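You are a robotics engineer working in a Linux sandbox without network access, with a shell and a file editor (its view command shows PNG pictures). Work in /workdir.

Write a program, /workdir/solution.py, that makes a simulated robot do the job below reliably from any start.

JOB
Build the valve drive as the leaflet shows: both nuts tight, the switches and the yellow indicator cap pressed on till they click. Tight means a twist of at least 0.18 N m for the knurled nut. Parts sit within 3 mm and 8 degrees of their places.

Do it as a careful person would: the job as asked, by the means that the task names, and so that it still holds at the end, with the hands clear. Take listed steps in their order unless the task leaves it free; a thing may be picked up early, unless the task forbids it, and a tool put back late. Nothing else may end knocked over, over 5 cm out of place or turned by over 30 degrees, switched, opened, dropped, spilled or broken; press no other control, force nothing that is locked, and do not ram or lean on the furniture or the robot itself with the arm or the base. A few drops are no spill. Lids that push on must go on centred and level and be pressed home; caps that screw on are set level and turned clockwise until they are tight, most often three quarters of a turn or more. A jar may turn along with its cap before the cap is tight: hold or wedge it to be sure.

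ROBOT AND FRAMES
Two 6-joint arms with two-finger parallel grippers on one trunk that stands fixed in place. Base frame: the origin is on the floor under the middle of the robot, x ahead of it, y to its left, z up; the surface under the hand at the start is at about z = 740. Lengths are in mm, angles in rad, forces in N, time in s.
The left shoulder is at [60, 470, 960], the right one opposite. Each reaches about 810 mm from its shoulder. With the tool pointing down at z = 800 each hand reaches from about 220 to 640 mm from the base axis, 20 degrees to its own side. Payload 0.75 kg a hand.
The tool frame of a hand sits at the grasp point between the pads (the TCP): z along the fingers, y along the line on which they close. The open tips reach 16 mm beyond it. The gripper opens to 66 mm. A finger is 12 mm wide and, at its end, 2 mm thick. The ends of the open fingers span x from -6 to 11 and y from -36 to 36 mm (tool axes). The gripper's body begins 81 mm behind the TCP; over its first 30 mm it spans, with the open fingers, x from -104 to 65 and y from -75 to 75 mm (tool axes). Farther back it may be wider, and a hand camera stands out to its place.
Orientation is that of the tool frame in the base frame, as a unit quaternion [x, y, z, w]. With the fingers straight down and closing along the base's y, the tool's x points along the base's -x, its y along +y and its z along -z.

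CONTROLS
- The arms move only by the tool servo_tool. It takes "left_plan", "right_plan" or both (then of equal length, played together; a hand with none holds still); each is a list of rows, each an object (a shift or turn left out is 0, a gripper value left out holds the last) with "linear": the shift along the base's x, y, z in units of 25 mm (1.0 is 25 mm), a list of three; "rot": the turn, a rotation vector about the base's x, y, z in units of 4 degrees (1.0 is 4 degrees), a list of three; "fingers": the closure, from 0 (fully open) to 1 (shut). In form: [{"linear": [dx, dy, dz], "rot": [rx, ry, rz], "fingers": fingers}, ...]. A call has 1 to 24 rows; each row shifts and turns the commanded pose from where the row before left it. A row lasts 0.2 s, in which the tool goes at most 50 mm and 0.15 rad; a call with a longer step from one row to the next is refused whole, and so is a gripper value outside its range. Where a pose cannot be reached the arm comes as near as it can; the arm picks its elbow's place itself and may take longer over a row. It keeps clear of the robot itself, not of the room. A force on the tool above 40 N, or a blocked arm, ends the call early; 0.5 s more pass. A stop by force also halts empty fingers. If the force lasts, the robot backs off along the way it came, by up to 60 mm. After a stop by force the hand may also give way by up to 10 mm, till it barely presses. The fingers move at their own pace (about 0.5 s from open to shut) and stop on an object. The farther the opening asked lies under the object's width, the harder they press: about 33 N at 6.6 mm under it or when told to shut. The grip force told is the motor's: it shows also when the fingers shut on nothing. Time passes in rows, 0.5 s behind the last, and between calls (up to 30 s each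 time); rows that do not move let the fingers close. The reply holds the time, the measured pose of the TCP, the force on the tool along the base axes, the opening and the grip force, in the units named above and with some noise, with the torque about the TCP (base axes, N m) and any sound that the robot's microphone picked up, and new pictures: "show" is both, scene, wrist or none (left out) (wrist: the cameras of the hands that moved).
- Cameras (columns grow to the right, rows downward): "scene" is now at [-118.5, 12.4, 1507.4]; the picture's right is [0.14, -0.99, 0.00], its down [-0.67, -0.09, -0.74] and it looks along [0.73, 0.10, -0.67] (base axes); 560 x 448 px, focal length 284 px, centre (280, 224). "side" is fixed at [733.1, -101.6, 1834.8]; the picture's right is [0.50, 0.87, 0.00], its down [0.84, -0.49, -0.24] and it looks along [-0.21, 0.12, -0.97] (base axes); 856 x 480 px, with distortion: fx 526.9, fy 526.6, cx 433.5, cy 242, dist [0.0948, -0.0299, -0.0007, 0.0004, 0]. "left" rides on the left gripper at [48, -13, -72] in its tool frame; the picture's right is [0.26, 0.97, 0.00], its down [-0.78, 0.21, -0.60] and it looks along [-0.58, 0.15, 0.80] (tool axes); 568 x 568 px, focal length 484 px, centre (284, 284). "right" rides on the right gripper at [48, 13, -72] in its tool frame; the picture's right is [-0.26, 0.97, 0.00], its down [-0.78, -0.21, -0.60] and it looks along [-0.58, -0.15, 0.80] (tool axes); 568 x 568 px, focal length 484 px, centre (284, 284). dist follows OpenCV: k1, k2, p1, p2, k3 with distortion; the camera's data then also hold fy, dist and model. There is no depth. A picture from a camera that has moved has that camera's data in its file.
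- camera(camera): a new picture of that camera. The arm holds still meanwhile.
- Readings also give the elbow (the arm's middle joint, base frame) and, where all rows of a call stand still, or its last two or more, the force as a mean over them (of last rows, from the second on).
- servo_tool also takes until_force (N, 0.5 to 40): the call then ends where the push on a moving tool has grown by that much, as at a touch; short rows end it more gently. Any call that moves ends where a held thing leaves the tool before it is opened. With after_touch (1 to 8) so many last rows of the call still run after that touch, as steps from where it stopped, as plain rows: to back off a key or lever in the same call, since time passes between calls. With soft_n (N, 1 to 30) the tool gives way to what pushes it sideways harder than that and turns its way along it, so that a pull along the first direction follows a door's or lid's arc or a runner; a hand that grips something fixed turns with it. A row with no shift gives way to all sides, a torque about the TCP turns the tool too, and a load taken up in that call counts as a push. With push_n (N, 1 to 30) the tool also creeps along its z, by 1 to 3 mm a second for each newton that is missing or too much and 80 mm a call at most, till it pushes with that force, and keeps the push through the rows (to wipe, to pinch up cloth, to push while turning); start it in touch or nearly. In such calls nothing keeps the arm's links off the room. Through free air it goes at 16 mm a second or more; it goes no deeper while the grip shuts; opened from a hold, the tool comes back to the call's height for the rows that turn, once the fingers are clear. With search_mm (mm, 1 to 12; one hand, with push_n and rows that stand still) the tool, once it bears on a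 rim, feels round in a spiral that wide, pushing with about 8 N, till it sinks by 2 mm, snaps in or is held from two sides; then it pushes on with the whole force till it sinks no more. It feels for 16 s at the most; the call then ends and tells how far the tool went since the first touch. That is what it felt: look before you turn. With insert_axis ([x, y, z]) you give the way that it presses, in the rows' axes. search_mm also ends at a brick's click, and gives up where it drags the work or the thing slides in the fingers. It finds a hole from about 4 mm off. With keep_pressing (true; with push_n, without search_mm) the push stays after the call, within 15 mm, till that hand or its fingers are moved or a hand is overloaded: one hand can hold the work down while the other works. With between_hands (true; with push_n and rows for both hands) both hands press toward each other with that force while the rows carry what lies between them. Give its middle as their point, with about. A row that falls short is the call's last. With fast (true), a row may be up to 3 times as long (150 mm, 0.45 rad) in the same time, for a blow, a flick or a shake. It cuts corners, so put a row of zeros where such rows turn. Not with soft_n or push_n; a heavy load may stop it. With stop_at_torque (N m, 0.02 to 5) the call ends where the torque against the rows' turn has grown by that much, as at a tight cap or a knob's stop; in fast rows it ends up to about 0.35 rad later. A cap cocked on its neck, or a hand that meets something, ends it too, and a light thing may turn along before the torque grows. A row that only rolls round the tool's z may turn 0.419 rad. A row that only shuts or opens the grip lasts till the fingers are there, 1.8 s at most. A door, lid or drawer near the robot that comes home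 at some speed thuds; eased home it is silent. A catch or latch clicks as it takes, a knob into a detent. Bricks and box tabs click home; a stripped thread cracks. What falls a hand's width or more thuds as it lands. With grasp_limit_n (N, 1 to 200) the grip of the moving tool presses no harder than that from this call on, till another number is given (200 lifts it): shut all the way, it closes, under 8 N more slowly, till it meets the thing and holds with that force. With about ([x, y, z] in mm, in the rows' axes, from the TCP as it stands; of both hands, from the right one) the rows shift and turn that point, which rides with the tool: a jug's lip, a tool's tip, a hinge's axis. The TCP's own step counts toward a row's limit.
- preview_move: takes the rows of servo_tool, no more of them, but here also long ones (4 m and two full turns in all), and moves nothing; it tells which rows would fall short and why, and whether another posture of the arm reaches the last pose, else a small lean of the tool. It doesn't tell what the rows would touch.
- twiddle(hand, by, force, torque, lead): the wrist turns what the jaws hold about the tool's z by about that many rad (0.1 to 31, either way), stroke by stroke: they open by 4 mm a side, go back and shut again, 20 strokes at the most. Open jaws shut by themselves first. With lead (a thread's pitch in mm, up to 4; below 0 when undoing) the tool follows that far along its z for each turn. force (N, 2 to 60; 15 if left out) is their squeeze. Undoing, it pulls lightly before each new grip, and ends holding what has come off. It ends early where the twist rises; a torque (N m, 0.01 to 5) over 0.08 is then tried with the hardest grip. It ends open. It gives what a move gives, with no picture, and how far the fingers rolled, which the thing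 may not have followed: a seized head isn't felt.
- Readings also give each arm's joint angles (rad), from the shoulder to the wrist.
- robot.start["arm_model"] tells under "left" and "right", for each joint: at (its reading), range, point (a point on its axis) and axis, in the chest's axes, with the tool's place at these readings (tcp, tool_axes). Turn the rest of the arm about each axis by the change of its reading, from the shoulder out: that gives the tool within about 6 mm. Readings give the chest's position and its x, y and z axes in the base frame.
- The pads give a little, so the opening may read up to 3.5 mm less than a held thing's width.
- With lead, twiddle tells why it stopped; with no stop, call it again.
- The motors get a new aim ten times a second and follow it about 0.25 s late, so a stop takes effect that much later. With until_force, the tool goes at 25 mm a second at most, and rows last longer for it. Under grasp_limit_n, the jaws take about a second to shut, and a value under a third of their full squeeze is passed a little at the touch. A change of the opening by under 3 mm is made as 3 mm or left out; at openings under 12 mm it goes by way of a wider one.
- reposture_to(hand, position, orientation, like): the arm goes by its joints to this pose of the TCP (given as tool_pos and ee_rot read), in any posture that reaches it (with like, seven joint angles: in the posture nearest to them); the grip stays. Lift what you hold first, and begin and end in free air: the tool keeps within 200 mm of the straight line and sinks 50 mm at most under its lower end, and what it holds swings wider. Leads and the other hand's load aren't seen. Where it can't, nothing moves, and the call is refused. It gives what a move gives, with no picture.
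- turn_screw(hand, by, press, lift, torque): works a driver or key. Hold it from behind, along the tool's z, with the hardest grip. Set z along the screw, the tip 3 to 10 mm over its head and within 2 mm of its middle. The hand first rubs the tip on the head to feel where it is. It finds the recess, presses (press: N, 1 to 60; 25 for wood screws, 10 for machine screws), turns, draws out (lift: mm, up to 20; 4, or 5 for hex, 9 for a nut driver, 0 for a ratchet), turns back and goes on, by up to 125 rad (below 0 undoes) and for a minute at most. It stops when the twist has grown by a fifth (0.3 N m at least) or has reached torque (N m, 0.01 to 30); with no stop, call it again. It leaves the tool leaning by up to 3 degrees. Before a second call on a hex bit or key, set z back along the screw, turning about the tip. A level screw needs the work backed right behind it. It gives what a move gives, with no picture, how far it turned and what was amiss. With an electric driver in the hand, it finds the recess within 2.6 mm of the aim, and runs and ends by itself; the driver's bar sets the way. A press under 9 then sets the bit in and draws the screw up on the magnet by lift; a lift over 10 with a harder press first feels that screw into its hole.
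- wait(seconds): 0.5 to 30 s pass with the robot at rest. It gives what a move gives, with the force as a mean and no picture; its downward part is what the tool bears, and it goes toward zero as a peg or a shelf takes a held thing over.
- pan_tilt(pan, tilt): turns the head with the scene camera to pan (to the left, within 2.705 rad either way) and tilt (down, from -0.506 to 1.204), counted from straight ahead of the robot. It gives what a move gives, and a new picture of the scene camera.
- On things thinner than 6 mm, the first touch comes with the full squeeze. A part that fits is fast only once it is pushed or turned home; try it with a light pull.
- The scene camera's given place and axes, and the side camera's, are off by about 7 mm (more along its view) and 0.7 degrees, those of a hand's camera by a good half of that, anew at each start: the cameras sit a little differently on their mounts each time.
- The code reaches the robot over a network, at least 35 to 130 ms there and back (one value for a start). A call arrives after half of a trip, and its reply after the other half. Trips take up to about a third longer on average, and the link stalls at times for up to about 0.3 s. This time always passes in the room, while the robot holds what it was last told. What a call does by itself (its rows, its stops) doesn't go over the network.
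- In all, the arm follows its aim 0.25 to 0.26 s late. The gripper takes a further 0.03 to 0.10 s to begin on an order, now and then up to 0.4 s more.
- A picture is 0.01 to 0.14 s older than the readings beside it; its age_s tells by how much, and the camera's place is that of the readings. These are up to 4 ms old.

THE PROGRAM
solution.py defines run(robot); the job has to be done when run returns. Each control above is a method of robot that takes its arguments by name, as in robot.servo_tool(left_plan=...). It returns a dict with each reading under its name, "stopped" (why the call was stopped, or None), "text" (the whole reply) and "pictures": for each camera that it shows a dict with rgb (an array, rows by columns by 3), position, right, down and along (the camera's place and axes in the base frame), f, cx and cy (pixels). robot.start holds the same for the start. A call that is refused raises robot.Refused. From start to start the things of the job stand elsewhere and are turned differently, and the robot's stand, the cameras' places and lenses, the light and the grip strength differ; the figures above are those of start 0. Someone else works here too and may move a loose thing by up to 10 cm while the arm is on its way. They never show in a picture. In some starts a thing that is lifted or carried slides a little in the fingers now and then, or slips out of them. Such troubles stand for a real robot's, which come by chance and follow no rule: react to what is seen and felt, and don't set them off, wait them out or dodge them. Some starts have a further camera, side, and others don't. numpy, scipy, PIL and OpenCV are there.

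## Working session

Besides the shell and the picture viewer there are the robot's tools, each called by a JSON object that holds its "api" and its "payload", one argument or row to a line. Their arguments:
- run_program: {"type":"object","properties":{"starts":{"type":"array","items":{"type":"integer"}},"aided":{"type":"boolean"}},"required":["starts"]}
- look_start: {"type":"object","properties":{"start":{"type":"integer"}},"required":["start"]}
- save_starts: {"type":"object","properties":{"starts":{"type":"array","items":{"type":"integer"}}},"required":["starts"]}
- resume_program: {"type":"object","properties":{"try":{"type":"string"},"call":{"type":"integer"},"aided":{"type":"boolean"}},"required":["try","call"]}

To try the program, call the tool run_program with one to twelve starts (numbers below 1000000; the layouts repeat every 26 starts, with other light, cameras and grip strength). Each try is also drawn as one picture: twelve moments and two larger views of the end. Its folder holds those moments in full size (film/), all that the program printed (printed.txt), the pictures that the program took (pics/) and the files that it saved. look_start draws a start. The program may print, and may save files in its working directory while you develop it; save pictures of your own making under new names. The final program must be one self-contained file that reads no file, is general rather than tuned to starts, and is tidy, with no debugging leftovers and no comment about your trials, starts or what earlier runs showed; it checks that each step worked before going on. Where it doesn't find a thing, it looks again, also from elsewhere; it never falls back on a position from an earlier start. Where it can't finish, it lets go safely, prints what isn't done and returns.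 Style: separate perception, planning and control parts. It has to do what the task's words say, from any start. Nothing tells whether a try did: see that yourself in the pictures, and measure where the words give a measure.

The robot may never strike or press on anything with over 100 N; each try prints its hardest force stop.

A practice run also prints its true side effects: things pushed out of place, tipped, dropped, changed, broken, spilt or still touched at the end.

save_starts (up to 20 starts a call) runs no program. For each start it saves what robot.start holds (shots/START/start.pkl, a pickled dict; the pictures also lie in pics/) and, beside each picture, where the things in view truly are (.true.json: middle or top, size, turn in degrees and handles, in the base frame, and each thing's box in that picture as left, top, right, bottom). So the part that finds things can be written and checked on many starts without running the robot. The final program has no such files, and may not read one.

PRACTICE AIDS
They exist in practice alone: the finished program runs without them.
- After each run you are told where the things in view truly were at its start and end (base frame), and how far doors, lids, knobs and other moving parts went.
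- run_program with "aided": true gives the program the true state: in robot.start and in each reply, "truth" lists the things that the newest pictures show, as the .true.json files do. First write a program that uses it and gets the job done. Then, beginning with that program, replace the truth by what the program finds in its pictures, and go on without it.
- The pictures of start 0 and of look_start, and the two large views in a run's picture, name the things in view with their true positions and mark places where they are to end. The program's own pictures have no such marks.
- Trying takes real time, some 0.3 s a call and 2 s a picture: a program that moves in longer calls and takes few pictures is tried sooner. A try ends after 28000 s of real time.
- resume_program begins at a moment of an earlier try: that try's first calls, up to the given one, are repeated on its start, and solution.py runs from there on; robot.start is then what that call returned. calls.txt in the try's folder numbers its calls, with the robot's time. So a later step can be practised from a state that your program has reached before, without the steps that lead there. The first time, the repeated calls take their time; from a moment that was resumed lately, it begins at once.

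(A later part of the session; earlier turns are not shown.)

```bash
cd /workdir; cat src/s45_planning.py
```

```text
from s42_spotting import *  # LINK

# =====================================================================================
# Planning: grasps, chains of regrasps, routes and viewpoints
# =====================================================================================

PICK_GAP, RELEASE_GAP, STROKE_GAP = 4.5, 3.0, 5.0        # between an opened finger and the part
HOOK_GAP = 9.0                           # between a part and the fingers that come down behind it
LOOK_BACK = 42.0                         # from a grasp to the pose that looks at it
ROLL_STROKES = (22, 16, 11)              # of the pads that roll a nut down
ROLL_OPENING = 29.0
TOPPLE = 58 * DEG                        # a gear let go on its edge at this tilt falls flat
LENIENT = 1.22                           # limit of strain for a move that is under way
REGRASP = 3.0                            # cost of one more move, in units of strain


def grasp_at(point, azimuth, lean, ahead=4.3):
    """The leaning tool pose whose fingertips reach down to a point, and this far past it."""
    R = tool_axes(azimuth, lean)
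    past = ahead * np.clip(lean / (45 * DEG), -1, 1) * rot_z(azimuth) @ X
    return pose(point + past + 5 * abs(np.sin(lean)) * Z - R @ TIP, R)


class Grasps:
    """All grasps of a kind of part: tool poses in its frame, by grasp and by symmetric copy."""

    def __init__(self, kind, tumbled):
        count = kind.copies or 36
        copies = np.array([pose(R=rot_z(2 * np.pi * i / count)) for i in range(count)])
        leans = range(-100, 101, 5) if kind is SWITCH else range(-32, 57, 4)
        depths = (4.3, 0.0) if tumbled or kind is SWITCH else (4.3,)
        rows = []
        for order, (azimuths, width, points) in enumerate(kind.holds):
            makeshift = order > 0 and not kind.copies
            for azimuth, lean, (rank, point), ahead in itertools.product(azimuths, leans, enumerate(points), depths):
                cost = (lean / 35) ** 2 + 0.5 * rank + 0.4 * (ahead == 0) + 1.5 * makeshift
                rows.append((grasp_at(point, azimuth * DEG, lean * DEG, ahead), width, cost))
            # A part that has tumbled is gripped round its waist, from any side.
            waist = width if kind.copies else round(2 * kind.body.cylinders[:, 2].max())
            for azimuth, lean, ahead in itertools.product(azimuths, range(-180, 180, 8), depths * (tumbled and not makeshift)):
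                R = tool_axes(azimuth * DEG, lean * DEG)
                rows.append((pose(kind.centre + points[0][1] * Y - R @ (TIP - ahead * Z), R), waist, 2.5 + (ahead == 0)))
        body_points = gripper_points("left", 0)[1]
        rows = [(copies @ T, *rest) for T, *rest in rows if kind.body.distance(apply(T, body_points)).min() > 8]
        self.poses, self.widths, self.costs = map(np.array, zip(*rows))


grasps_of = functools.lru_cache(None)(Grasps)


def backed_off(tools, distance=LOOK_BACK, upward=1.0):
    """Tool poses moved away from a part: backward, and by this much of that upward."""
    way = upward * Z - tools[..., :3, 2]
    tools = tools.copy()
    tools[..., :3, 3] += distance * way / np.maximum(np.linalg.norm(way, axis=-1, keepdims=True), 1e-6)
    return tools


def centred(in_hand, planned):
    """Where closing fingers bring a part: the grasp's errors across the fingers are squeezed out."""
    error = gap(in_hand, planned)
    centre = apply(in_hand, apply(inv(planned), TIP))
    T = turned(in_hand, -error[3:] * [1, 0, 1], centre)
    return shifted(T, -centre[1] * Y)


def laid_flat(kind, T):
    """Pose T turned about the part's lowest corner till it lies level; the plate turns about its length only."""
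    corners = apply(T, kind.body.corners())
    up = unit(Z - T[2, 0] * T[:3, 0]) if kind is TOP_PLATE else Z
    return turned(T, shortest_turn(T[:3, 2], up), corners[np.argmin(corners[:, 2])])


def toppled(kind, T):
    """The pose in which a part comes to rest when it is let go at pose T."""
    falls = kind in GEARS and abs(angle_between(T[:3, 2], Z) - TOPPLE) < DEG
    return laid_flat(kind, T) if falls or (kind is TOP_PLATE and abs(T[2, 1]) > DEG) else T


class Transfer:
    """One hand takes the part with a grasp and sets it down, on its seat or on the bench."""

    def __init__(self, hand, width, grasp, goal, seated):
        self.hand, self.width, self.grasp, self.goal, self.seated = hand, width, grasp, goal, seated


class Planner:
    def __init__(self, room):
        self.room = room
        self.shunned = []                # (hand, tool pose) at which something has gone wrong

    def strain(self, hand, tools, limit=1.0):
        cost = strain(hand, tools, self.room.calibration.offsets(hand), limit)
        for T in (T for shunned_hand, T in self.shunned if shunned_hand == hand):
            near = np.linalg.norm(tools[..., :3, 3] - T[:3, 3], axis=-1) < 12
            cost = cost + 2.0 * (near & ((tools[..., :3, :3] * T[:3, :3]).sum((-1, -2)) > 1 + 2 * np.cos(20 * DEG)))
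        return cost

    def crowding(self, hand, tools, width, finger_gap, without, lenient=False):
        """Cost of how near the gripper comes to other things at each of these poses, shut and opened."""
        closing = np.vstack([gripper_points(hand, width + share * finger_gap)[0] for share in (0, 1)])
        fingers = np.vstack([gripper_points(hand, width + 2 * finger_gap)[0], closing[closing[:, 2] > 5]])
        by_fingers = self.room.clearance(spread_out(tools, fingers), without).min(-1)
        by_body = self.room.clearance(spread_out(tools, gripper_points(hand, width)[1]), without).min(-1)
        cost = (np.maximum(5 - by_fingers, 0) / 2.2) ** 2 + (np.maximum(18 - by_body, 0) / 7) ** 2
        return np.where((by_fingers > 0.6 - lenient) & (by_body > 6 - 2 * lenient), cost, np.inf)

    def efforts(self, hand, part, T, limit, finger_gap=None):
        """Cost of each grasp on the part at pose T; without a finger gap, other things are ignored."""
        grasps = grasps_of(part.kind, part.tumbled)
        tools = T @ grasps.poses
        tips = (spread_out(tools, TIP + np.array([-5 * X, 5 * X]))[..., 2].min(-1)
                - np.abs(tools[..., 2, 1]) * (grasps.widths[:, None] / 2 + PICK_GAP))
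        floor = min(self.room.floor(apply(T, part.kind.centre)), apply(T, part.corners)[:, 2].min() + 0.5)
        above = (tips > floor + 0.3) & (tools[..., 2, 2] < -0.45)
        lowest = spread_out(tools[above], OUTERMOST)[..., 2].min(-1) - BENCH_Z - TRAY_FLOOR
        cost = np.full(above.shape, np.inf)
        cost[above] = (self.strain(hand, tools[above], limit) + 0.3 * self.strain(hand, backed_off(tools[above]), limit)
                       + np.where(lowest < 7, np.inf, (np.maximum(20 - lowest, 0) / 8) ** 2))
        if finger_gap is not None:
            for width in np.unique(grasps.widths):
                chosen = np.isfinite(cost) & (grasps.widths == width)[:, None]
                cost[chosen] += self.crowding(hand, tools[chosen], width, finger_gap, part)
        return cost

    def free_spots(self, part, margin):
        """Points of the bench among and before the trays, how much room each has, and that area's sides."""
        room = self.room
        known = [*room.trays.values(), Thing(room.assembly, room.calibration.casting())]
        corners = np.vstack([apply(thing.pose, thing.corners) for thing in known])
        before = apply(room.edge, apply(inv(room.edge), corners) * [0, 1, 1] + 50 * X)
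        outline = ConvexHull(np.vstack([corners, before])[:, :2])
        grid = lattice(*(np.arange(a, b, 14) for a, b in zip(outline.min_bound, outline.max_bound)), [BENCH_Z])
        grid = grid[(grid[:, :2] @ outline.equations[:, :2].T + outline.equations[:, 2]).max(-1) < -6]
        room_left = room.clearance(np.stack([grid + z * Z for z in (7, 20, 35)]), part).min(0)
        return grid[room_left > margin], room_left[room_left > margin], outline.equations

    def resting_poses(self, part):
        """Poses in which the part could be set down, within reach of either hand or both."""
        kind = part.kind
        if kind is TOP_PLATE:
            return self.plate_rests(part)
        lies = kind.lies if part.tumbled or kind in (WHEEL, SWITCH) else kind.lies[:1]
        lies = [lie for lie in lies if lie[2, 2] > -0.95 and abs(lie[2, 0]) < (0.9 if kind is SWITCH else 2)]
        if part.tumbled and kind in GEARS:
            down = rot_y(-TOPPLE) @ -Z
            lies.append(lying(down, kind.centre, ((kind.body.corners() - kind.centre) @ down).max() - 1))
        extent = max(np.linalg.norm(apply(lie, part.corners)[:, :2], axis=1).max() for lie in lies)
        grid, room_left, _ = self.free_spots(part, min(extent + 7, FAR - 1))
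        reach = np.array([np.linalg.norm(grid[:, :2] - SHOULDER[hand][:2], axis=1) for hand in HANDS])
        merits = room_left - np.maximum(reach.min(0) - 480, 0) / 10 - np.maximum(330 - grid[:, 0], 0) / 10
        merits = merits - np.maximum(np.vstack([reach.max(0) - 600, reach - 450]), 0) / 10
        poses = []
        for which in (0, 1, 2, 0, 0, 1, 2, 0, 0, 0, 0, 0, 0, 0)[:14 if len(lies) == 1 else 9]:
            if np.isfinite(merits).any():
                spot = grid[np.argmax(merits[which])]
                merits[:, np.linalg.norm(grid - spot, axis=1) < 50] = -np.inf
                poses += [pose([*spot[:2], self.room.floor(spot)], rot_z(yaw)) @ lie for lie in lies
                          for yaw in np.arange(12 if kind.copies or lie[2, 2] < 0.9 else 1) * np.pi / 6]
        return poses

    def plate_rests(self, plate):
        """Poses in which both long edges of the plate lie firmly on the bench, a tray or its rims."""
        room = self.room
        grid, _, sides = self.free_spots(plate, -FAR)
        poses = np.array([pose(spot, rot_z(yaw)) for spot in grid for yaw in np.arange(12) * np.pi / 12])
        ends = spread_out(poses, lattice((-110, 110), (-26, 26), [0]))[..., :2]
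        poses = poses[(ends @ sides[:, :2].T + sides[:, 2]).max((1, 2)) < 70]
        for xs, ys, least in ((range(-100, 101, 50), [0], 27), (range(-110, 111, 11), range(-26, 27, 13), 7)):
            footprints = spread_out(poses, lattice(xs, ys, [TRAY_RIM]))
            poses = poses[room.clearance(footprints, plate, *room.trays.values()).min(-1) > least]
        xs, slopes, rests = np.arange(-114, 115, 2.0), np.arange(-6, 7) * 0.5 * DEG, {}
        underside = lattice(xs, (-20, 20, -30, -10, 0, 10, 30), [0]).reshape(len(xs), -1, 3)
        for T in np.random.default_rng(0).permutation(poses):
            cell = tuple(np.round(np.r_[T[:2, 3] / 45, 10 * T[:2, 0]]))
            if cell in rests:
                continue
            lifts = room.ground(apply(T, underside)) - slopes[:, None, None] * xs[:, None]
            best = np.argmin(lifts.max((1, 2)))
            touching = lifts[best, :, :2] > lifts[best].max() - 0.7
            if all(touching[np.abs(xs - middle) < 46].any(0).all() for middle in (-61, 61)):
                rests[cell] = pose([*T[:2, 3], lifts[best].max()], T[:3, :3] @ rot_y(-slopes[best]))
        return [T @ pose(R=rot_z(turn)) for T in rests.values() for turn in (0, np.pi)]

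    def transfer(self, part, seat):
        """The first move of the cheapest chain that brings the part to its seat, or None."""
        move, actual = self._first_move(part, seat), part.pose
        if move is None and 2 * DEG < angle_between(actual[:3, 2], Z) < 16 * DEG:
            # A part that is propped up on one side can be gripped as if it lay flat.
            part.pose = laid_flat(part.kind, actual)
            move, tilt = self._first_move(part, seat), inv(part.pose) @ actual
            part.pose = actual
            move = move and Transfer(move.hand, move.width, inv(tilt) @ move.grasp, move.goal @ tilt, move.seated)
        return move

    def _first_move(self, part, seat):
        best = self._chain(part, [part.pose, seat], 1.0)
        if best is None or best[0] > 2 * REGRASP:
            poses = [part.pose, seat] + self.resting_poses(part)
            best = self._chain(part, poses, 1.0) or self._chain(part, poses, 1.13)

    def _chain(self, part, poses, limit):
        """Cost and first move of the cheapest way from pose 0 to pose 1; collisions are tested only as needed."""
        grasps, exact = grasps_of(part.kind, part.tumbled), {}
        starts = poses[:2] + [toppled(part.kind, T) for T in poses[2:]]

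        def costs(T, hand, finger_gap=None):
            return self.efforts(hand, part, T, limit, finger_gap).astype(np.float32)

        def table(places):
            return np.array([[costs(T, hand).min(1) + grasps.costs / 2 for hand in HANDS] for T in places], np.float32)
        leave = table(poses)
        take = np.array([row if T is start else table([start])[0] for row, T, start in zip(leave, poses, starts)])
        leave[1] += grasps.costs / 2
        moves = np.array([(leave + row).min((1, 2)) for row in take]) + REGRASP
        while True:
            onward = np.where(np.arange(len(poses)) == 1, 0, np.inf)
            for _ in range(5):
                onward = np.minimum(onward, (moves + onward).min(1))
            if not np.isfinite(onward[0]):
                return None
            legs, a = [], 0
            while a != 1:
                b = int(np.argmin(moves[a] + onward))
                legs.append((a, b, *np.unravel_index(np.argmin(take[a] + leave[b]), take[a].shape)))
                a = b
            untested = {(i, h) for a, b, h, _ in legs for i in (a, b) if (i, h) not in exact}
            if not untested:
                _, b, h, index = legs[0]
                taken, left = (grasps.poses[index, np.argmin(exact[i, h][index])] for i in (0, b))
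                return onward[0], Transfer(HANDS[h], grasps.widths[index], taken, poses[b] @ left @ inv(taken), b == 1)
            for i, h in untested:
                exact[i, h] = costs(poses[i], HANDS[h], RELEASE_GAP if i == 1 else PICK_GAP)
                leave[i, h] = exact[i, h].min(1) + grasps.costs / (1 + (i != 1))
                take[i, h] = leave[i, h] if starts[i] is poses[i] else take[i, h]
                moves[i], moves[:, i] = ((rows + row).min((1, 2)) + REGRASP for rows, row in ((leave, take[i]), (take, leave[i])))

    def hooking(self, part):
        """The hand, its pose behind a part and its opening, and the pull that slides the part nearer; or None."""
        options, corners = [], apply(part.pose, part.corners)
        opening = round(min(part.kind.radius, 50))
        for hand, lean, aside, length in itertools.product(HANDS, range(8, 53, 6), (0, -1, 1), (40, 28, 16)):
            azimuth = bearing(hand, part.middle)
            if part.kind is TOP_PLATE:
                azimuth += wrap(heading(part.pose[:3, 1]) - azimuth, np.pi)
            R, ahead = tool_axes(azimuth, lean * DEG), rot_z(azimuth) @ X
            place = part.middle + (((corners - part.middle) @ ahead).max() + HOOK_GAP + 2) * ahead + aside * opening / 2 * R[:, 1]
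            under = self.room.ground(place + lattice(range(-length - 8, 9, 2), (-opening / 2, opening / 2), [0]) @ rot_z(-azimuth))
            T = pose([*place[:2], under.max() + 1.5 + 5 * np.sin(lean * DEG)] - R @ TIP, R)
            heights = np.arange(4, 24)
            behind = np.r_[(place - 14 * ahead)[:2], under.max()] + heights[:, None] * Z
            catch = heights[part.kind.body.distance(apply(inv(part.pose), behind)) < 0]
            tools = np.array([shifted(T, -share * length * ahead) for share in (0, 0.5, 1)])
            cost = self.strain(hand, tools).max() + 0.3 * self.strain(hand, shifted(T, 30 * Z))
            if np.isfinite(cost) and len(catch):
                cost += 0.3 * self.crowding(hand, tools, opening, 0, part).max() + (lean / 30) ** 2
                cost += 1.5 * max(7 - catch.max(), 0)
                options.append((cost + 0.3 * abs(aside) + (40 - length) / 8, (hand, T, opening, -length * ahead)))
        return cheapest(options)

    def can_grip(self, hand, tool, width, finger_gap, part):
        crowding = self.crowding(hand, tool[None], width, finger_gap, part, True)[0]
        return bool(np.isfinite(self.strain(hand, tool, LENIENT) + crowding))

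    def placement(self, hand, part, in_hand, width, goals, finger_gap):
        """Of these poses for a held part and their symmetric copies, the easiest one, or None."""
        copies = part.kind.copies or 72
        goals = np.array([goal @ pose(R=rot_z(2 * np.pi * i / copies)) for goal in goals for i in range(copies)])
        tools = goals @ inv(in_hand)
        cost = self.strain(hand, tools, LENIENT) + 0.3 * self.strain(hand, backed_off(tools), LENIENT)
        cost[tools[:, 2, 2] > -0.35] = np.inf
        easiest = [i for i in np.argsort(cost)[:150] if np.isfinite(cost[i])]
        if not easiest:
            return None
        cost = cost[easiest] + self.crowding(hand, tools[easiest], width, finger_gap, part, True)
        return goals[easiest[np.argmin(cost)]] if np.isfinite(cost.min()) else None

    def stroke(self, nut, place, longest=300 * DEG):
        """The hand, the grasp and the clockwise angle of the best stroke for screwing a nut down, or None."""
        count, best = 120, (0.0, None)
        most = round(longest / (2 * np.pi) * count)
        for hand, lean in itertools.product(HANDS, range(0, 69, 4)):
            grasp = grasp_at((4.0 if lean < 14 else 5.0) * Z, 0, lean * DEG)
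            grasps = np.array([pose(R=rot_z(-2 * np.pi * i / count)) for i in range(count)]) @ grasp
            cost = self.strain(hand, place @ grasps)
            easy = cost < 2.4
            if min(easy.sum(), most) * (1 - lean / 130) <= best[0]:
                continue
            cost[~easy] = np.inf
            cost[easy] += 3 * self.crowding(hand, place @ grasps[easy], NUT_WIDTH, STROKE_GAP, nut)
            for first in np.flatnonzero(cost < 3):
                run = np.roll(cost, -first)[:most]
                length = int(np.argmax(np.r_[run > 3, True]))
                merit = (length - 1) * (1 - lean / 130) / (1 + 0.3 * run[:length].mean() + 0.15 * run[:length].max())
                if length > 4 and merit > best[0]:
                    best = merit, (hand, grasps[first], 2 * np.pi * (length - 1) / count)
        return best[1]

    def rolling(self, nut, place):
        """The hand, its first pose in the nut's frame and its way, to roll a nut between open pads; or None."""
        options = []
        for hand, lean, turn, length in itertools.product(HANDS, range(40, 69, 4), range(-40, 41, 8), ROLL_STROKES):
            azimuth = bearing(hand, place[:3, 3]) + turn * DEG - heading(place[:3, 0])
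            R, way = tool_axes(azimuth, lean * DEG), length * rot_z(azimuth) @ X
            first = pose((6 + 5 * np.sin(lean * DEG)) * Z - R @ TIP, R)
            tools = place @ np.array([shifted(first, share * way) for share in (0, 0.5, 1)])
            cost = self.strain(hand, tools, 1.1).max() + ROLL_STROKES[0] / length
            if np.isfinite(cost):
                cost += self.crowding(hand, tools, ROLL_OPENING, 5, nut).max()
                options.append((cost + ((lean - 50) / 12) ** 2 + (turn / 30) ** 2, (hand, first, way)))
        return cheapest(options)

    def pressing(self, part):
        """The hand, its pose in the part's frame and its lowest point, to press a part home from above; or None."""
        height, opening, azimuths = PRESSED[part.kind]
        options = []
        for hand, (rank, azimuth), lean in itertools.product(HANDS, enumerate(azimuths), range(-24, 49, 8)):
            R, point = tool_axes(azimuth * DEG, lean * DEG), TIP + 4.5 * np.sign(lean) * X
            T = pose(height * Z - R @ point, R)
            cost = self.strain(hand, part.pose @ T) + 0.3 * self.strain(hand, backed_off(part.pose @ T))
            if np.isfinite(cost):
                cost += self.crowding(hand, (part.pose @ T)[None], opening, 0, part)[0]
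                options.append((cost + (lean / 25) ** 2 + 0.15 * rank * (part.kind is SWITCH), (hand, T, point)))
        return cheapest(options)

    def lookout(self, hand, tool, opening):
        """A free pose behind a grasp from which to look at it, and the widest free opening there."""
        for distance, upward, wide in itertools.product((LOOK_BACK, 58, 75), (0.35, 1.0), (FULL_OPENING, opening)):
            T = backed_off(tool, distance, upward)
            skin = apply(T, np.vstack(gripper_points(hand, round(wide))))
            if np.isfinite(self.strain(hand, T)) and self.room.clearance(skin).min() > 9:
                return T, wide
        return backed_off(tool), opening

    def viewpoint(self, hand, target, distance, lean=-10 * DEG, turn=0.0, lowest=BENCH_Z + 90):
        """A free tool pose whose camera sees the target past the fingertips, as near as may be to the wish."""
        mount = nominal_mount(hand)[:3, 3]
        aim = mount + distance * unit(np.array([-0.41, -mount[1] / 110, 0.91]))
        wishes = sorted(itertools.product(range(9), (0, -1, 1, -2, 2, -3, 3)), key=lambda w: w[0] + 1.3 * abs(w[1]))
        axes = [tool_axes(bearing(hand, target) + turn + 0.3 * b, lean + 0.13 * a) for a, b in wishes]
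        tools = np.array([pose(target - R @ aim, R) for R in axes])
        points = np.vstack(gripper_points(hand, FULL_OPENING))
        for T in tools[self.strain(hand, tools) < 0.8]:
            skin = apply(T, points)
            if skin[:, 2].min() > lowest and self.room.clearance(skin).min() > 20:
                return T
        return None

    def route(self, hand, start, goal, points, without):
        """Joint angles of a way on which these points of the tool pass over everything, or None."""
        offsets = self.room.calibration.offsets(hand)

        def lowest_clearance(a, b):
            count = int(np.abs(b - a).max() / 0.03) + 2
            skin = spread_out(np.array([forward(hand, q + offsets) for q in np.linspace(a, b, count)]), points)
            return np.minimum(self.room.clearance(skin, without), skin[..., 2] - BENCH_Z - TRAY_FLOOR).min(1)

        def raised(q, height):
            T = forward(hand, q + offsets)
            wrist = wrist_of(hand, T)
            lift = (height - apply(T, TIP)[2]) / norm(wrist[:2])
            return inverse(hand, shifted(T, rot(unit(np.cross(wrist, Z)) * lift) @ wrist - wrist)) - offsets
        straight = lowest_clearance(start, goal)
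        if straight.min() >= min(22, straight[0] - 1, straight[-1] - 1) and np.median(straight) >= 22:
            return [goal]
        top = max(apply(forward(hand, q + offsets), TIP)[2] for q in (start, goal))
        for lift in (0, 20, 40, 65, 95, 130, 170):
            a, b = raised(start, top + lift), raised(goal, top + lift)
            if lowest_clearance(a, b).min() >= 22:
                return [a, b, goal]
        return None
```

```bash
cd /workdir; sed -n 117,215p runs/026_start63/notes.txt | cut -c1-200; cat dev/full.py
```

```text
179 245s casting 0 True 0.85 63.06 [-0.5  0.2 -0.4  0.   0.1  0. ]
179 245s seen 0.86 [ 0.5 -0.1 -0.4 -0.1 -0.3  0. ]
179 245s == top plate
179 245s transfer right False lean 5.92 [ 595.6 -196.7  763.5]
183 255s look [ 1.7 -0.7  0.1 -0.2 -0.5  0. ] 0.83
187 260s at grasp [ 0.5 -0.2  3.  -0.1  0.3  0.1] [-15.3  -7.7   2.6]
188 262s SETBACK the fingers did not get round the top plate
190 266s casting 4 True 0.77 246.11 [-1.6  0.1  0.8 -0.1  0.2  0.2]
190 266s transfer right False lean 9.58 [ 597.4 -197.5  763.7]
192 270s look [ 1.3 -1.2 -0.7 -0.7  1.1  0.1] 0.81
192 270s SETBACK the top plate cannot be gripped as planned
194 274s casting 4 True 0.76 258.65 [-0.2 -0.2  0.1 -0.1  0.1 -0. ]
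197 282s drag right 20.00 [-36.7 -15.8  -0. ]
203 290s transfer right True lean 37.43 [ 560.2 -210.7  762.9]
205 295s look [ 3.  -2.4 -0.5 -0.7  0.3 -0.1] 0.74
210 301s closed 51.70 52 [-0.8 -0.4  0.6 -0.1  0.2  0.1]
212 303s in hand 0.67 [-0.2 -0.3  0.4 -0.5  0.2 -0.6] 51.70
214 308s in hand 0.70 [-0.3 -0.3  0.5 -0.8  0.3 -0.3] 51.70
214 308s casting 0 False 0.00 0.00 [0. 0. 0. 0. 0. 0.]
214 308s casting 8 False 0.00 0.00 [0. 0. 0. 0. 0. 0.]
215 310s lower 40.50 [-2.7  0.5 35.7  0.3  0.7 -0.3] [ -8.1 -17.1  -0.3] 
216 310s in hand 0.62 [-0.2 -0.3  0.4 -0.9  0.3 -0.2] 51.70
216 310s casting 0 False 0.00 0.00 [0. 0. 0. 0. 0. 0.]
216 310s casting 8 False 0.00 0.00 [0. 0. 0. 0. 0. 0.]
218 312s aim 0 [-2.9 -2.  37.1 -0.7  0.8 -0.4]
219 314s lower 27.50 [-1.6 -1.9 21.8 -0.9  0.8  0.1] [ -7.3 -14.7   1.3] 
220 315s lower 12.00 [-0.6 -2.4  9.4 -0.4  0.3  0.1] [ 6.1 13.3 -0.7] 
221 316s lower -2.00 [ 0.7 -0.3 -0.2 -0.3  0.   0.4] [-4.1 -8.4  4. ] 
225 320s casting 0 True 0.99 19.32 [-0.8  0.  -0.6 -0.   0.1  0.1]
225 320s seen 0.70 [ 0.5  0.1 -1.2  0.4 -0.1  0.1]
225 320s == nut
225 320s transfer right True lean 12.32 [ 375.4 -203.7  747.1]
227 325s look [-12.2  -5.3   0.1  -0.    0.4  -0. ] 0.71
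229 328s look [ 0.2 -0.6 -0.4  0.9 -0.8 -0. ] 0.69
233 333s at grasp [-0.9  0.9  7.2  0.2 -0.4  0.1] [-11.6  -8.6  25.8]
234 335s SETBACK the fingers did not get round the nut
236 338s casting 4 True 0.74 337.73 [ 1.2 -0.1  0.1 -0.5 -0.4 -0.2]
236 338s transfer right True lean 12.59 [ 363.5 -209.5  746.9]
238 342s look [ 2.4 -0.2  0.4 -0.7 -0.1 -0. ] 0.72
243 352s closed 26.60 26 [ 3.2  0.9  2.2  0.2  0.1 -2.6]
245 354s in hand 0.65 [ 1.3  1.4  0.3  0.1 -0.1 -0. ] 26.60
247 357s in hand 0.63 [ 1.3  1.7 -0.7  0.1 -1.1 -0. ] 27.30
247 357s casting 0 False 0.27 61.32 [ 1.  -1.1 -0.8  0.1 -0.1 -0.1]
247 357s casting 8 False 0.26 58.82 [ 0.6 -0.9 -0.5  0.2  0.   0.2]
248 359s lower 13.00 [ 0.9 -2.5  9.1 -0.4  0.5  0.1] [-10.5 -17.7   0.9] 
249 359s in hand 0.66 [ 0.2  0.6  4.7 -3.5 -1.1  0.7] 23.10
249 359s casting 0 False 0.21 43.35 [ 1.6 -1.1 -0.2 -0.2 -0.1  0.2]
249 359s casting 8 False 0.21 43.73 [ 1.5 -0.5 -0.9 -0.1  0.1  0.5]
251 361s aim 0 [ 1.8  0.2 15.3 -0.3  0.4 -0.1]
252 363s lower 0.00 [ 2.   3.3  4.6  0.2 -0.5  0.3] [ 9.4 18.   0.8] 
253 365s helped [ 1.9  3.4  3.7  0.4 -0.3  0.3] [-2.8 -3.2 10.5]
254 367s lower 18.00 [-0.1  1.8 21.   0.4 -0.4 -0.2] [ 2.9  5.4 -3.3] 
255 368s lower 33.30 [-2.3  0.5 29.5 -0.   0.5  0.3] [-1.6 -4.5 -0.5] 
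257 370s casting 4 False 0.24 46.05 [0.9 2.9 1.  0.1 0.  0.4]
257 370s casting 18 False 0.24 47.05 [ 1.1  3.   0.8  0.1 -0.   0.4]
259 372s casting 4 False 0.22 68.20 [0.7 1.5 0.8 0.2 0.1 0.7]
259 372s casting 18 False 0.24 73.61 [-0.8  6.1  0.9  0.1  0.2  0.5]
261 375s casting 4 False 0.44 116.60 [-0.4  1.9 -0.8  0.1  0.3  0.5]
261 375s casting 18 False 0.44 116.56 [-0.4  1.9 -0.8  0.1  0.3  0.5]
263 378s in hand 0.57 [ 0.5 -0.4  0.4  1.   2.  -0.3] 23.10
263 378s casting 0 False 0.22 61.60 [ 1.9 -2.8  1.   0.1  0.1 -0.2]
263 378s casting 8 False 0.23 63.62 [ 1.9 -2.7  0.9  0.2  0.1 -0.2]
264 380s lower 13.00 [ 0.6 -0.4 14.1 -0.  -0.   0.3] [10.  18.8 -1.3] 
265 380s in hand 0.60 [ 0.7 -0.2  0.3  0.7  2.2 -0.3] 23.10
265 380s casting 0 False 0.25 59.03 [ 2.1 -3.6  2.3  0.1  0.1 -0. ]
265 380s casting 8 False 0.24 58.43 [ 2.1 -3.5  2.3  0.3  0.1 -0. ]
267 382s aim 1 [ 0.1 -1.2 10.8 -0.2  0.2  0. ]
268 384s lower 0.00 [ 0.8 -0.1  4.  -0.3 -0.2 -0.1] [-0.4 -1.   6. ] 
269 386s helped [ 0.6 -2.8 -1.8 -0.8  0.1 -0.4] [3.3 4.9 5.8]
273 390s casting 0 False 0.19 48.98 [ 1.6 -2.6  0.9  0.   0.1 -0.3]
273 390s casting 8 False 0.15 45.91 [ 0.1  7.4 -2.2 -0.3  0.3  2.7]
273 390s seen 0.72 [ 1.  -1.6 -1.4  0.1  0.3  0. ]
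273 390s stroke left 297.00 16.00 None
277 400s casting 0 False 0.33 26.82 [ 3.5 -6.7 -0.7 -0.2  0.  -0.1]
277 400s casting 8 False 0.14 4.44 [ 37.3 -12.    0.1  -0.   -0.1   4.4]
277 400s seen 0.76 [ 0.7 -4.4  0.7 -0.4  0.3 -0. ]
278 400s casting 0 False 0.32 25.10 [ 3.5 -6.9 -0.7 -0.2  0.  -0.1]
278 400s casting 8 False 0.24 6.68 [  9.5 -22.2  -0.1  -0.1   0.    5.3]
278 400s seen 0.77 [ 0.6 -4.6  0.9 -0.6  0.4 -0. ]
280 405s casting 4 False 0.40 181.09 [ 1.2 -3.   0.6  0.2  0.4  0.4]
280 405s casting 18 False 0.40 181.30 [ 1.2 -3.   0.6  0.2  0.4  0.4]
282 407s casting 4 False 0.40 203.99 [ 1.8 -2.4  0.6  0.4  0.1  0.3]
282 407s casting 18 False 0.40 204.65 [ 1.8 -2.4  0.6  0.4  0.1  0.3]
284 410s casting 4 False 0.46 237.20 [ 1.3 -1.9  0.3  0.5  0.5  0.3]
284 410s casting 18 False 0.46 239.89 [ 1.3 -1.9  0.3  0.6  0.6  0.3]
286 413s casting 0 False 0.36 160.29 [ 1.4 -2.8  0.7 -0.2 -0.   0.2]
286 413s casting 8 False 0.36 159.49 [ 1.6 -2.7 -0.  -0.1  0.1  0.3]
286 413s seen 0.77 [-1.1 -2.1  4.2  1.3 -0.5 -0. ]
286 413s SETBACK the nut is not on its post
288 416s casting 4 False 0.40 178.50 [ 1.1 -2.8  0.4  0.3  0.4  0.3]
288 416s casting 18 False 0.40 179.08 [ 1.1 -2.8  0.4  0.2  0.4  0.4]
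290 418s casting 4 False 0.41 214.32 [ 2.3 -2.1 -0.6  0.8  0.1  0.2]
290 418s casting 18 False 0.41 210.62 [ 2.1 -2.2 -0.   0.7  0.2  0.3]
292 421s casting 4 False 0.46 243.70 [ 1.2 -2.3  0.4  0.6  0.6  0.3]
292 421s casting 18 False 0.47 245.73 [ 1.2 -2.3  0.3  0.7  0.7  0.3]
292 421s transfer left True lean 1.45 [354.5  63.5 837.8]
294 425s look [ 1.6 -0.8 -2.3 -1.8  0.4  0. ] 0.72
298 430s closed 24.90 26 [ 0.6 -0.4  1.3 -0.2  0.   0.3]
300 432s in hand 0.72 [-0.2 -0.   1.3  0.  -0.4  0. ] 24.90
"dev run of the whole builder with logs"
from rig import *
import resource
def attach(robot,B):
    robot.watch(B.arms); robot.B=B; robot.marks={}
    def log(*a):
        line='%d %.0fs '%(robot.n,robot.t)+' '.join('%.2f'%x if isinstance(x,float) else str(x) for x in a)
        robot.notes.append(line)
        with open('notes.txt','a') as f: f.write(line+'\n')
        if a[0] in('==','SETBACK'): robot.marks[robot.n]=state(B)
    for m in list(sys.modules.values()):
        if getattr(m,'__name__','')[:1]=='s' and m.__name__[1:3].isdigit(): m.log=log
    return log
def state(B):
    room=B.room
    return copy.deepcopy(dict(cal=room.calibration.__dict__,trays={k:t.pose for k,t in room.trays.items()},leaflet=room.leaflet.pose if room.leaflet else None,edge=room.edge,
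        parts=[(q.kind.name,q.pose,q.quality,q.fast) for q in room.parts],fitted=[STEPS.index(s) for s in room.fitted],greys=B.eyes.greys,
        lost={k.name:v for k,v in room.lost.items()},picked_at=B.handler.picked_at,
        arms={h:dict({k:v for k,v in a.__dict__.items() if k in('command','synced','bias','width','gripped','in_hand')},held=room.parts.index(a.held) if a.held in room.parts else None) for h,a in B.arms.items()}))
def put(B,S):
    room=B.room; room.calibration.__dict__.update(S['cal']); by={k.name:k for k in KINDS}; room.casting_found=True
    room.trays={k:Thing(tray_body(k),T,quality=.8) for k,T in S['trays'].items()}; room.leaflet=Thing(leaflet_body(),S['leaflet']); room.edge=S.get('edge',pose([min(T[0,3] for T in S['trays'].values())-215,0,740]))
    for n,T,q,fast in S['parts']: room.parts.append(Thing(by[n].body,T,by[n],q)); room.parts[-1].fast=fast
    for i in S['fitted']:
        p=Thing(STEPS[i].kind.body,pose(),STEPS[i].kind); room.parts.append(p); room.fit(STEPS[i],p)
    for h,a in B.arms.items():
        s=dict(S['arms'][h]); held=s.pop('held'); a.__dict__.update(s); a.held=None if held is None else room.parts[held]
    B.eyes.greys=S['greys']; room.lost={by[k]:v for k,v in S['lost'].items()}; B.handler.picked_at=S['picked_at']
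def go(robot,resume=None,last=len(STEPS),limit=1500):
    robot=Spy(robot); B=Builder(robot); log=attach(robot,B); why=''; t0=time.time()
    adv=B.advance
    def advance(step):
        if robot.t>limit: raise RuntimeError('time')
        last=[n.split('SETBACK')[1] for n in robot.notes[max(i for i,n in enumerate(robot.notes) if ' == ' in n):] if 'SETBACK' in n]
        if len(last)>4 or sum('not found' in n for n in last): raise RuntimeError('setbacks')
        return adv(step)
    B.advance=advance
    try:
        if resume:
            D=pickle.load(open('/workdir/runs/%s/log.pkl'%resume[0],'rb')); put(B,D['marks'][resume[1]]); robot.n=resume[1]
        else:
            B.eyes.survey(); log('survey',' '.join('%s:%.2f'%(p.kind.name[:8],p.quality) for p in B.room.parts))
        for step in STEPS[:last]:
            if step not in B.room.fitted: B.carry_out(step)
    except Setback as s: why=str(s)
    except Exception: why=traceback.format_exc(); log(why); why=why[-300:] if 'RuntimeError' not in why else why[-25:]
    robot.marks[robot.n]=state(B)
    try: B.withdraw()
    except Exception: why+=traceback.format_exc()[-200:]
    robot.save(marks=robot.marks,**{'final':state(B)})
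    print('fitted',len(B.room.fitted),'setbacks',sum('SETBACK' in n for n in robot.notes),'%.0fs'%robot.t,'cpu %.0f'%time.process_time(),'MB',resource.getrusage(resource.RUSAGE_SELF).ru_maxrss//1024,why)
```

View /workdir/runs/026_start63.png

```text
The path /workdir/runs/026_start63.png does not exist. Please provide a valid path.
```

```bash
cd /workdir; ls runs/026_start63 runs/026_start63/film; cat tools/shots.py; sed -n 1,40p dev/logs.py; ls runs/026_start63/pics | head -100 | tr '\n' ' '
```

```text
runs/026_start63:
calls.txt
film
film.png
log.pkl
notes.txt
pics
printed.txt
solution.py

runs/026_start63/film:
00_0s.png
01_20s.png
02_60s.png
03_86s.png
04_110s.png
05_144s.png
06_205s.png
07_255s.png
08_317s.png
09_395s.png
10_540s.png
11_613s.png
"shots.py RUN START n1,n2,... [scale] [cols]: pictures at these calls with the believed things drawn"
import sys; sys.path.insert(0,'/workdir/dev')
from logs import *
def room_at(sh):
    room=Room(copy.deepcopy(sh['cal'])); room.casting_found=True
    room.trays={k:Thing(tray_body(k),T,quality=.8) for k,T in sh['trays'].items()}
    room.edge=pose([min([T[0,3] for T in sh['trays'].values()] or [400])-215,0,740])
    if sh['leaflet'] is not None: room.leaflet=Thing(leaflet_body(),sh['leaflet'])
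    for n,T in sh['parts']: room.parts.append(Thing(BYNAME[n].body,T,BYNAME[n],.8))
    for i in sh['fitted']:
        p=Thing(STEPS[i].kind.body,pose(),STEPS[i].kind); room.parts.append(p); room.fit(STEPS[i],p)
    return room
if __name__=='__main__':
    D=load(int(sys.argv[1]),int(sys.argv[2])); ns=list(map(int,sys.argv[3].split(','))); sc=float(sys.argv[4]) if len(sys.argv)>4 else .8; ims=[]
    for n in ns:
        sh=min(D['shots'],key=lambda s:abs(s['n']-n)); p=pic_of(sh); room=room_at(sh); b=inv(p.camera)
        items=[(t.body,b@t.pose,(0,0,255) if t.kind else (0,255,0)) for t in room.things() if t.kind or t.body is room.assembly] if len(sys.argv)<7 else []
        ims.append(overlay(p,items,sc,text='%d %s %s'%(sh['n'],sh['h'],sh['stack'][2] if len(sh['stack'])>2 else '')))
    sheet(ims,int(sys.argv[5]) if len(sys.argv)>5 else 3)
import sys,glob,json; sys.path.insert(0,'/workdir/dev')
from rig import *
from viz import *
BYNAME={k.name:k for k in KINDS}
NAMES={'drive motor':MOTOR,'small gear':GEARS[0],'medium gear':GEARS[1],'large gear':GEARS[2],'output wheel':WHEEL,'top plate':TOP_PLATE,'spacer sleeve':SLEEVE,'knurled nut':NUT,'limit switch':SWITCH,'indicator cap':CAP,'switch cam':CAMS[0]}
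def load(run,start=None):
    d=glob.glob('/workdir/runs/%03d_start%s'%(run,'*' if start is None else start))
    if start is None: return [load(run,int(x.split('start')[1])) for x in sorted(d) if os.path.exists(x+'/log.pkl')]
    d=d[0]; D=pickle.load(open(d+'/log.pkl','rb')); D['dir']=d; D['start']=start
    for h in HANDS:
        fs=sorted((f for f in glob.glob(d+'/pics/*_%s.png'%h) if not os.path.basename(f).startswith('000')),key=lambda f:int(os.path.basename(f).split('_')[0]))
        L=[sh for sh in D['shots'] if sh['h']==h]
        for sh,f in zip(L[::-1],fs[::-1]): sh['file']=f; sh['start']=start; sh['D']=D
    return D
def pic_of(sh,cal=None):
    p=Picture(dict(sh['shot'],rgb=cv2.imread(sh['file'])[...,::-1])); cal=cal or sh['cal']; m=cal.mount(sh['h'])
    p.camera=cal.tool(sh['h'],sh['joints'])@m; p.blockers.append((finger_solids(sh['opening']),inv(m),.6)); p.hand=sh['h']; p.joints=sh['joints']
    return p
def reading(c,h): return pose(c['r'][h+'_tool_pos'],Rotation.from_quat(c['r'][h+'_ee_rot']).as_matrix())
000_left.json 000_left.png 000_right.json 000_right.png 000_scene.json 000_scene.png 000_side.json 000_side.png 006_scene.json 006_scene.png 007_left.json 007_left.png 008_right.json 008_right.png 012_left.json 012_left.png 014_left.json 014_left.png 017_left.json 017_left.png 019_left.json 019_left.png 022_left.json 022_left.png 024_left.json 024_left.png 027_left.json 027_left.png 032_right.json 032_right.png 034_right.json 034_right.png 036_right.json 036_right.png 039_right.json 039_right.png 041_right.json 041_right.png 044_right.json 044_right.png 046_right.json 046_right.png 049_right.json 049_right.png 054_left.json 054_left.png 060_left.json 060_left.png 062_left.json 062_left.png 065_left.json 065_left.png 073_left.json 073_left.png 075_left.json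 075_left.png 082_left.json 082_left.png 085_left.json 085_left.png 087_left.json 087_left.png 098_left.json 098_left.png 101_left.json 101_left.png 109_left.json 109_left.png 111_left.json 111_left.png 113_left.json 113_left.png 121_left.json 121_left.png 124_left.json 124_left.png 129_left.json 129_left.png 132_left.json 132_left.png 134_left.json 134_left.png 144_left.json 144_left.png 147_left.json 147_left.png 153_left.json 153_left.png 156_left.json 156_left.png 158_left.json 158_left.png 167_left.json 167_left.png 169_left.json 169_left.png 175_left.json 175_left.png 177_left.json 177_left.png 
```

View /workdir/runs/026_start63/film.png

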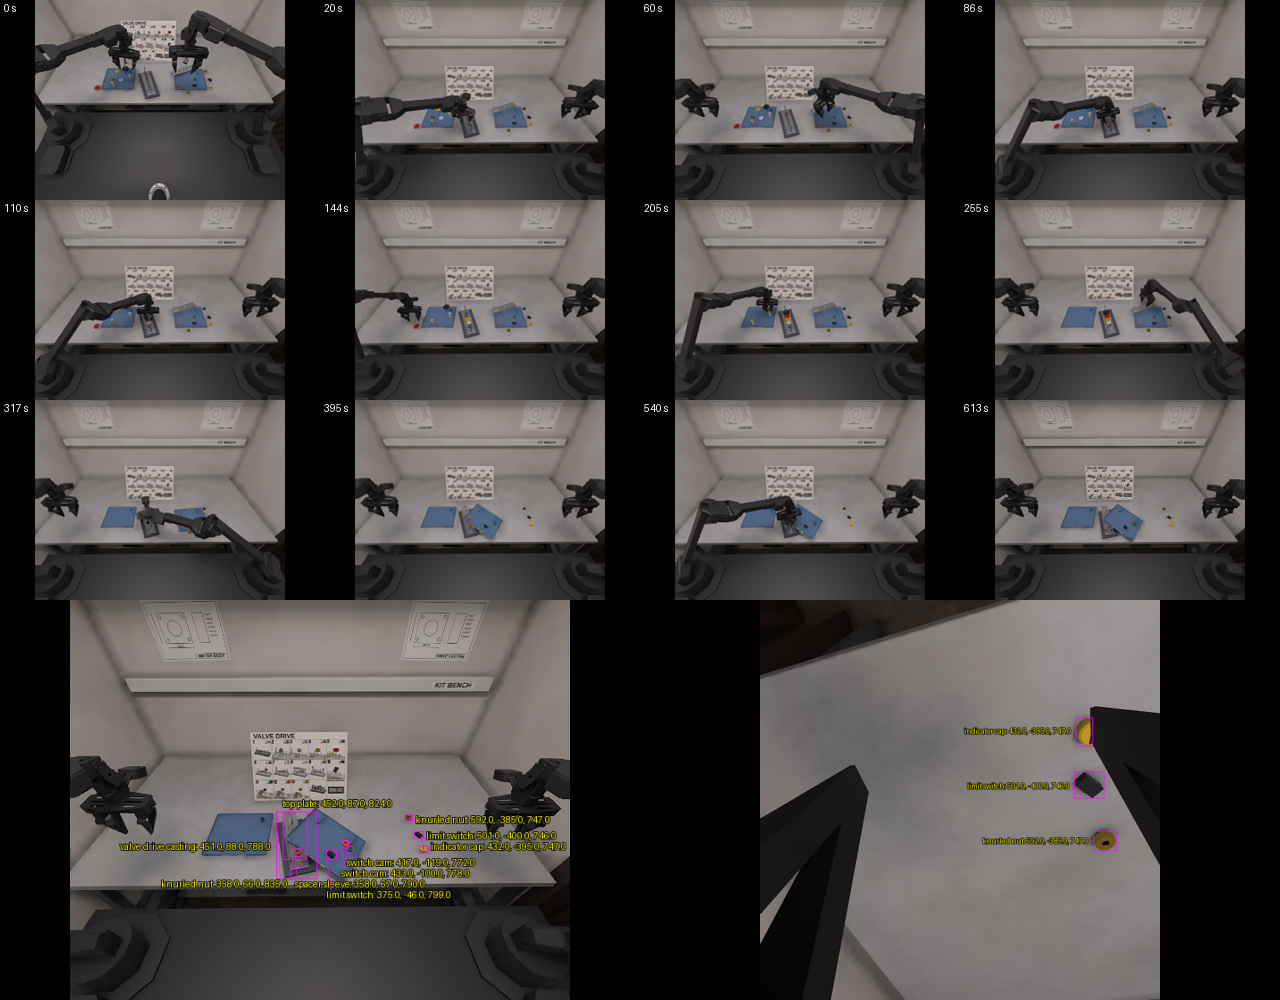

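```bash
cd /workdir; python3 tools/shots.py 26 63 183,205,214,225,227,229,236,238,247 0.75 3; cat runs/026_start63/printed.txt | tail -30
```

```text
fitted 8 setbacks 7 613s cpu 67 MB 232 ^
RuntimeError: setbacks
```

View /tmp/m.png

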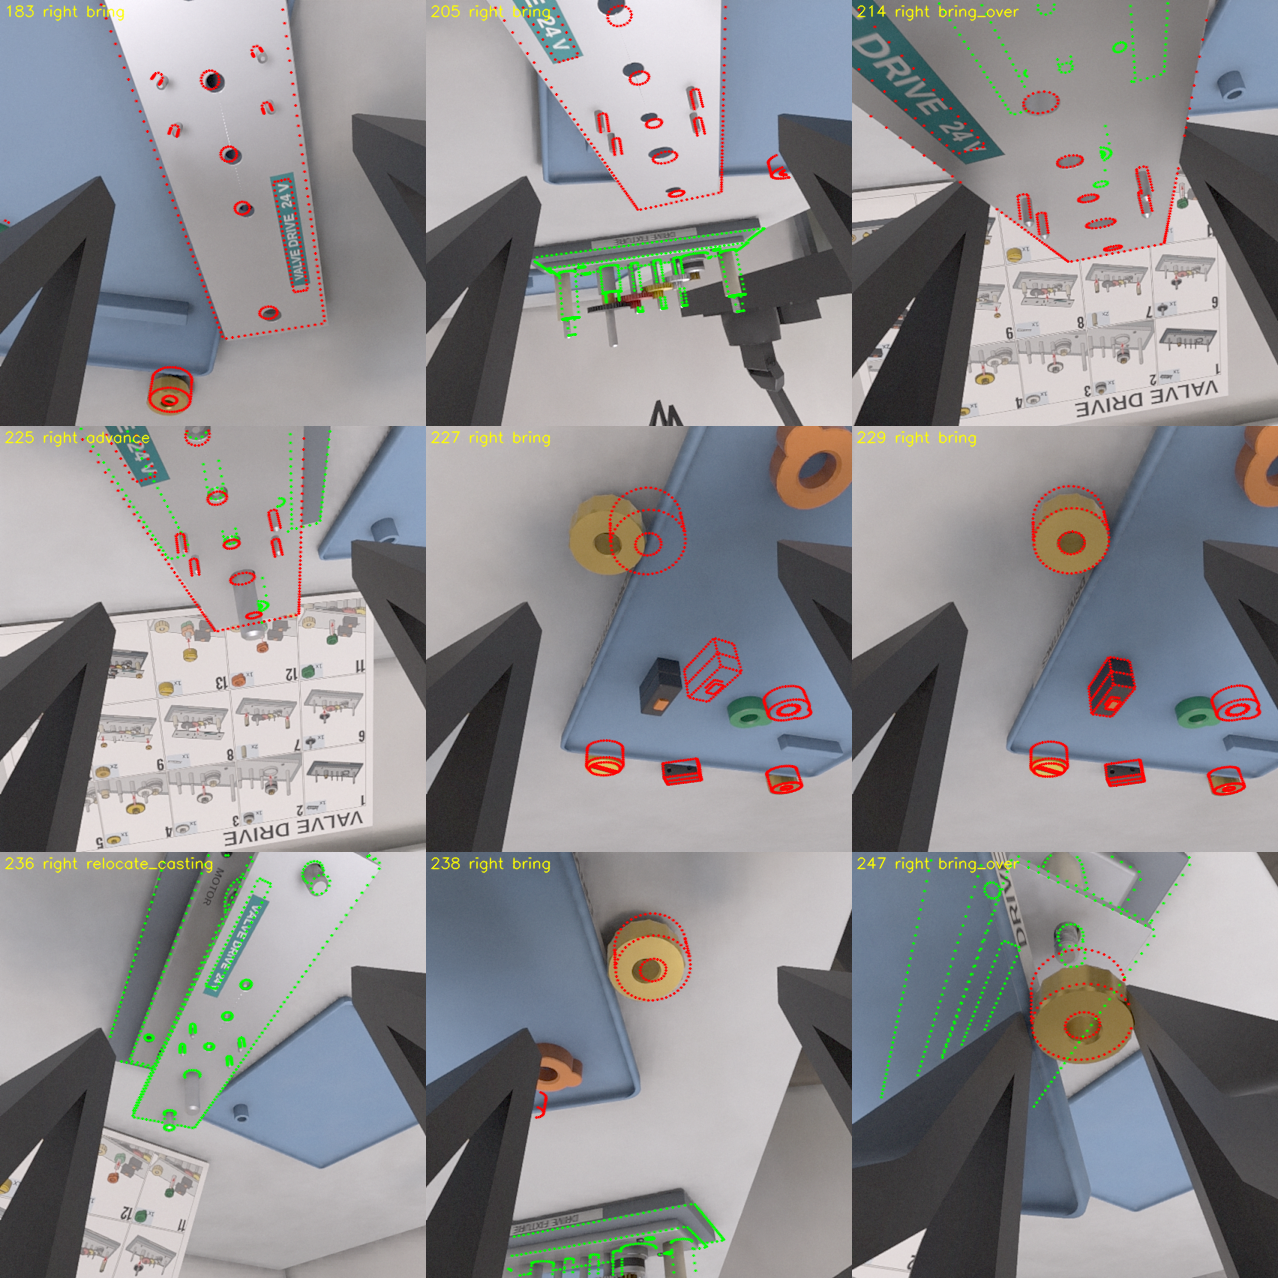

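```bash
cd /workdir; for s in 32 77 56 57 27 48 49 39; do echo "=== $s"; grep -B2 "SETBACK" runs/026_start$s/notes.txt | cut -c1-150; done; echo; grep -h "" runs/026_start*/notes.txt | grep -i "force\|block" | cut -c1-200 | head -20
```

```text
=== 32
92 143s casting 0 True 0.79 69.87 [ 0.1 -0.2 -0.2 -0.  -0.  -0.1]
93 145s lower 17.16 [ 1.9  0.3 16.   0.2 -0.5 -0.1] [ 8.3 -8.7 -4.5] 
93 145s SETBACK the white gear cannot be put on as it is held
--
152 233s casting 0 True 0.82 80.24 [-0.2  0.2 -0.1 -0.1  0.  -0.1]
153 235s lower 13.63 [ 0.8 -0.8 17.6  0.  -0.1  0.2] [ 12.2 -12.3  -2.5] 
153 235s SETBACK the yellow gear cannot be put on as it is held
=== 77
78 109s == yellow gear
78 109s transfer left True lean 7.93 [519.7 371.1 752.5]
80 114s SETBACK the yellow gear is not where it was
--
181 244s == top plate
186 257s drag right 32.00 [-23.8 -14.7  -0. ]
190 262s SETBACK the fingers did not get behind the top plate
192 265s casting 4 True 0.78 339.78 [ 0.5  0.2 -0.8  0.  -0.   0.2]
195 274s drag right 32.00 [-13.9  -7.9  -0. ]
199 278s SETBACK the fingers did not get behind the top plate
201 281s casting 4 True 0.77 336.37 [-0.  -0.1 -0.2 -0.  -0.  -0. ]
204 290s drag right 32.00 [-24.5 -13.5  -0. ]
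208 294s SETBACK the fingers did not get behind the top plate
=== 56
59 90s == white gear
59 90s transfer left True lean 27.92 [668.  180.6 747.4]
62 98s SETBACK the white gear is not where it was
--
226 315s casting 0 True 0.82 80.90 [-0.2  0.9 -0.3  0.1  0.1  0.1]
226 315s seen 0.90 [ 2.  -1.8 -2.  -0.2 -0.4  0. ]
226 315s SETBACK the sleeve is not in its place
--
295 411s casting 0 True 0.99 15.84 [ 0.3 -0.1  0.1 -0.  -0.   0.1]
296 413s lower 8.94 [-0.6 -0.6  7.6 -0.   0.5 -0.3] [ 1.3  1.5 -6.7] 
296 413s SETBACK the top plate cannot be put on as it is held
--
330 460s == nut
330 460s transfer right True lean 16.05 [ 624.9 -238.   752. ]
332 466s SETBACK the nut is not where it was
=== 57
82 109s == yellow gear
82 109s transfer left True lean 12.71 [497.2 552.2 746.8]
85 117s SETBACK the yellow gear is not where it was
--
116 161s look [ 0.7  4.9 -0.3 -0.2 -0.5  0. ] 0.97
120 166s at grasp [ 3.5  0.5  1.6  0.3 -0.  -0.1] [-10.5   3.2   0.8]
121 168s SETBACK the fingers did not get round the red gear
--
345 510s casting 0 True 0.94 25.09 [-0.3  0.3 -0.3  0.   0.  -0. ]
345 510s seen 0.73 [-0.4 -0.2 -0.1  0.1 -0.4 -0. ]
348 514s SETBACK the fingers did not get round the nut
--
412 656s look [ 0.5  1.  -0.9  0.4  0.9  0. ] 0.70
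416 660s at grasp [ 0.8 -0.4  2.3 -0.2 -0.5  0. ] [-6.2 10.1  3. ]
417 662s SETBACK the fingers did not get round the nut
--
699 1108s == indicator cap
699 1108s transfer right True lean 44.02 [ 474.1 -150.4  752.5]
703 1116s SETBACK the indicator cap is not where it was
=== 27
=== 48
52 80s down 4.00 [ 0.6 -0.6 -0.7 -0.   0.  -0.2]
56 83s transfer right True lean 7.89 [399.6  27.  754. ]
60 93s SETBACK the motor is not where it was
--
135 196s casting 0 True 0.85 218.56 [-0.1 -0.  -0.1  0.  -0.   0. ]
136 199s lower 12.49 [ 1.3  0.3 16.   0.  -0.5  0.1] [ 4.8 -4.4 -4.6] 
136 199s SETBACK the yellow gear cannot be put on as it is held
=== 49
=== 39
335 529s == nut
335 529s transfer right False lean 17.12 [ 403.8 -173.8  742.5]
340 539s SETBACK the nut is not where it was

527 927s push 32 [ 0.2 -0.2 -1.2  0.2 -0.3 -0.3] [-1.8  1.3  1.4] True stopped in row 3 (left hand): the force on the tool passed i
542 948s push 32 [-0.2 -0.5 -2.1 -0.4 -0.9  0.3] [-0.6  1.1 -1.6] True stopped in row 4 (right hand): the force on the tool passed 
149 214s lower 16.00 [ 1.2 -3.7 44.4 -2.2 -1.4 -0. ] [ 1.9 -1.5  0. ] stopped in row 9 (left hand): the force on the tool passed its limit at 40 N (the readings are from after the stop); the commanded
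153 220s lower -2.00 [-1.3  0.5  2.1 -0.6 -0.3 -0. ] [ 14.3 -15.3  -3.3] stopped in row 2 (left hand): the force on the tool passed its limit at 40 N (the readings are from after the stop); the comman
365 585s rub stopped in row 6 (left hand): the force on the tool passed its limit at 40 N (the readings are from after the stop); the commanded pose is now the measured one
379 612s rub stopped in row 11 (left hand): the force on the tool passed its limit at 40 N (the readings are from after the stop); the commanded pose is now the measured one
394 633s rub stopped in row 19 (left hand): the force on the tool passed its limit at 40 N (the readings are from after the stop); the commanded pose is now the measured one
```

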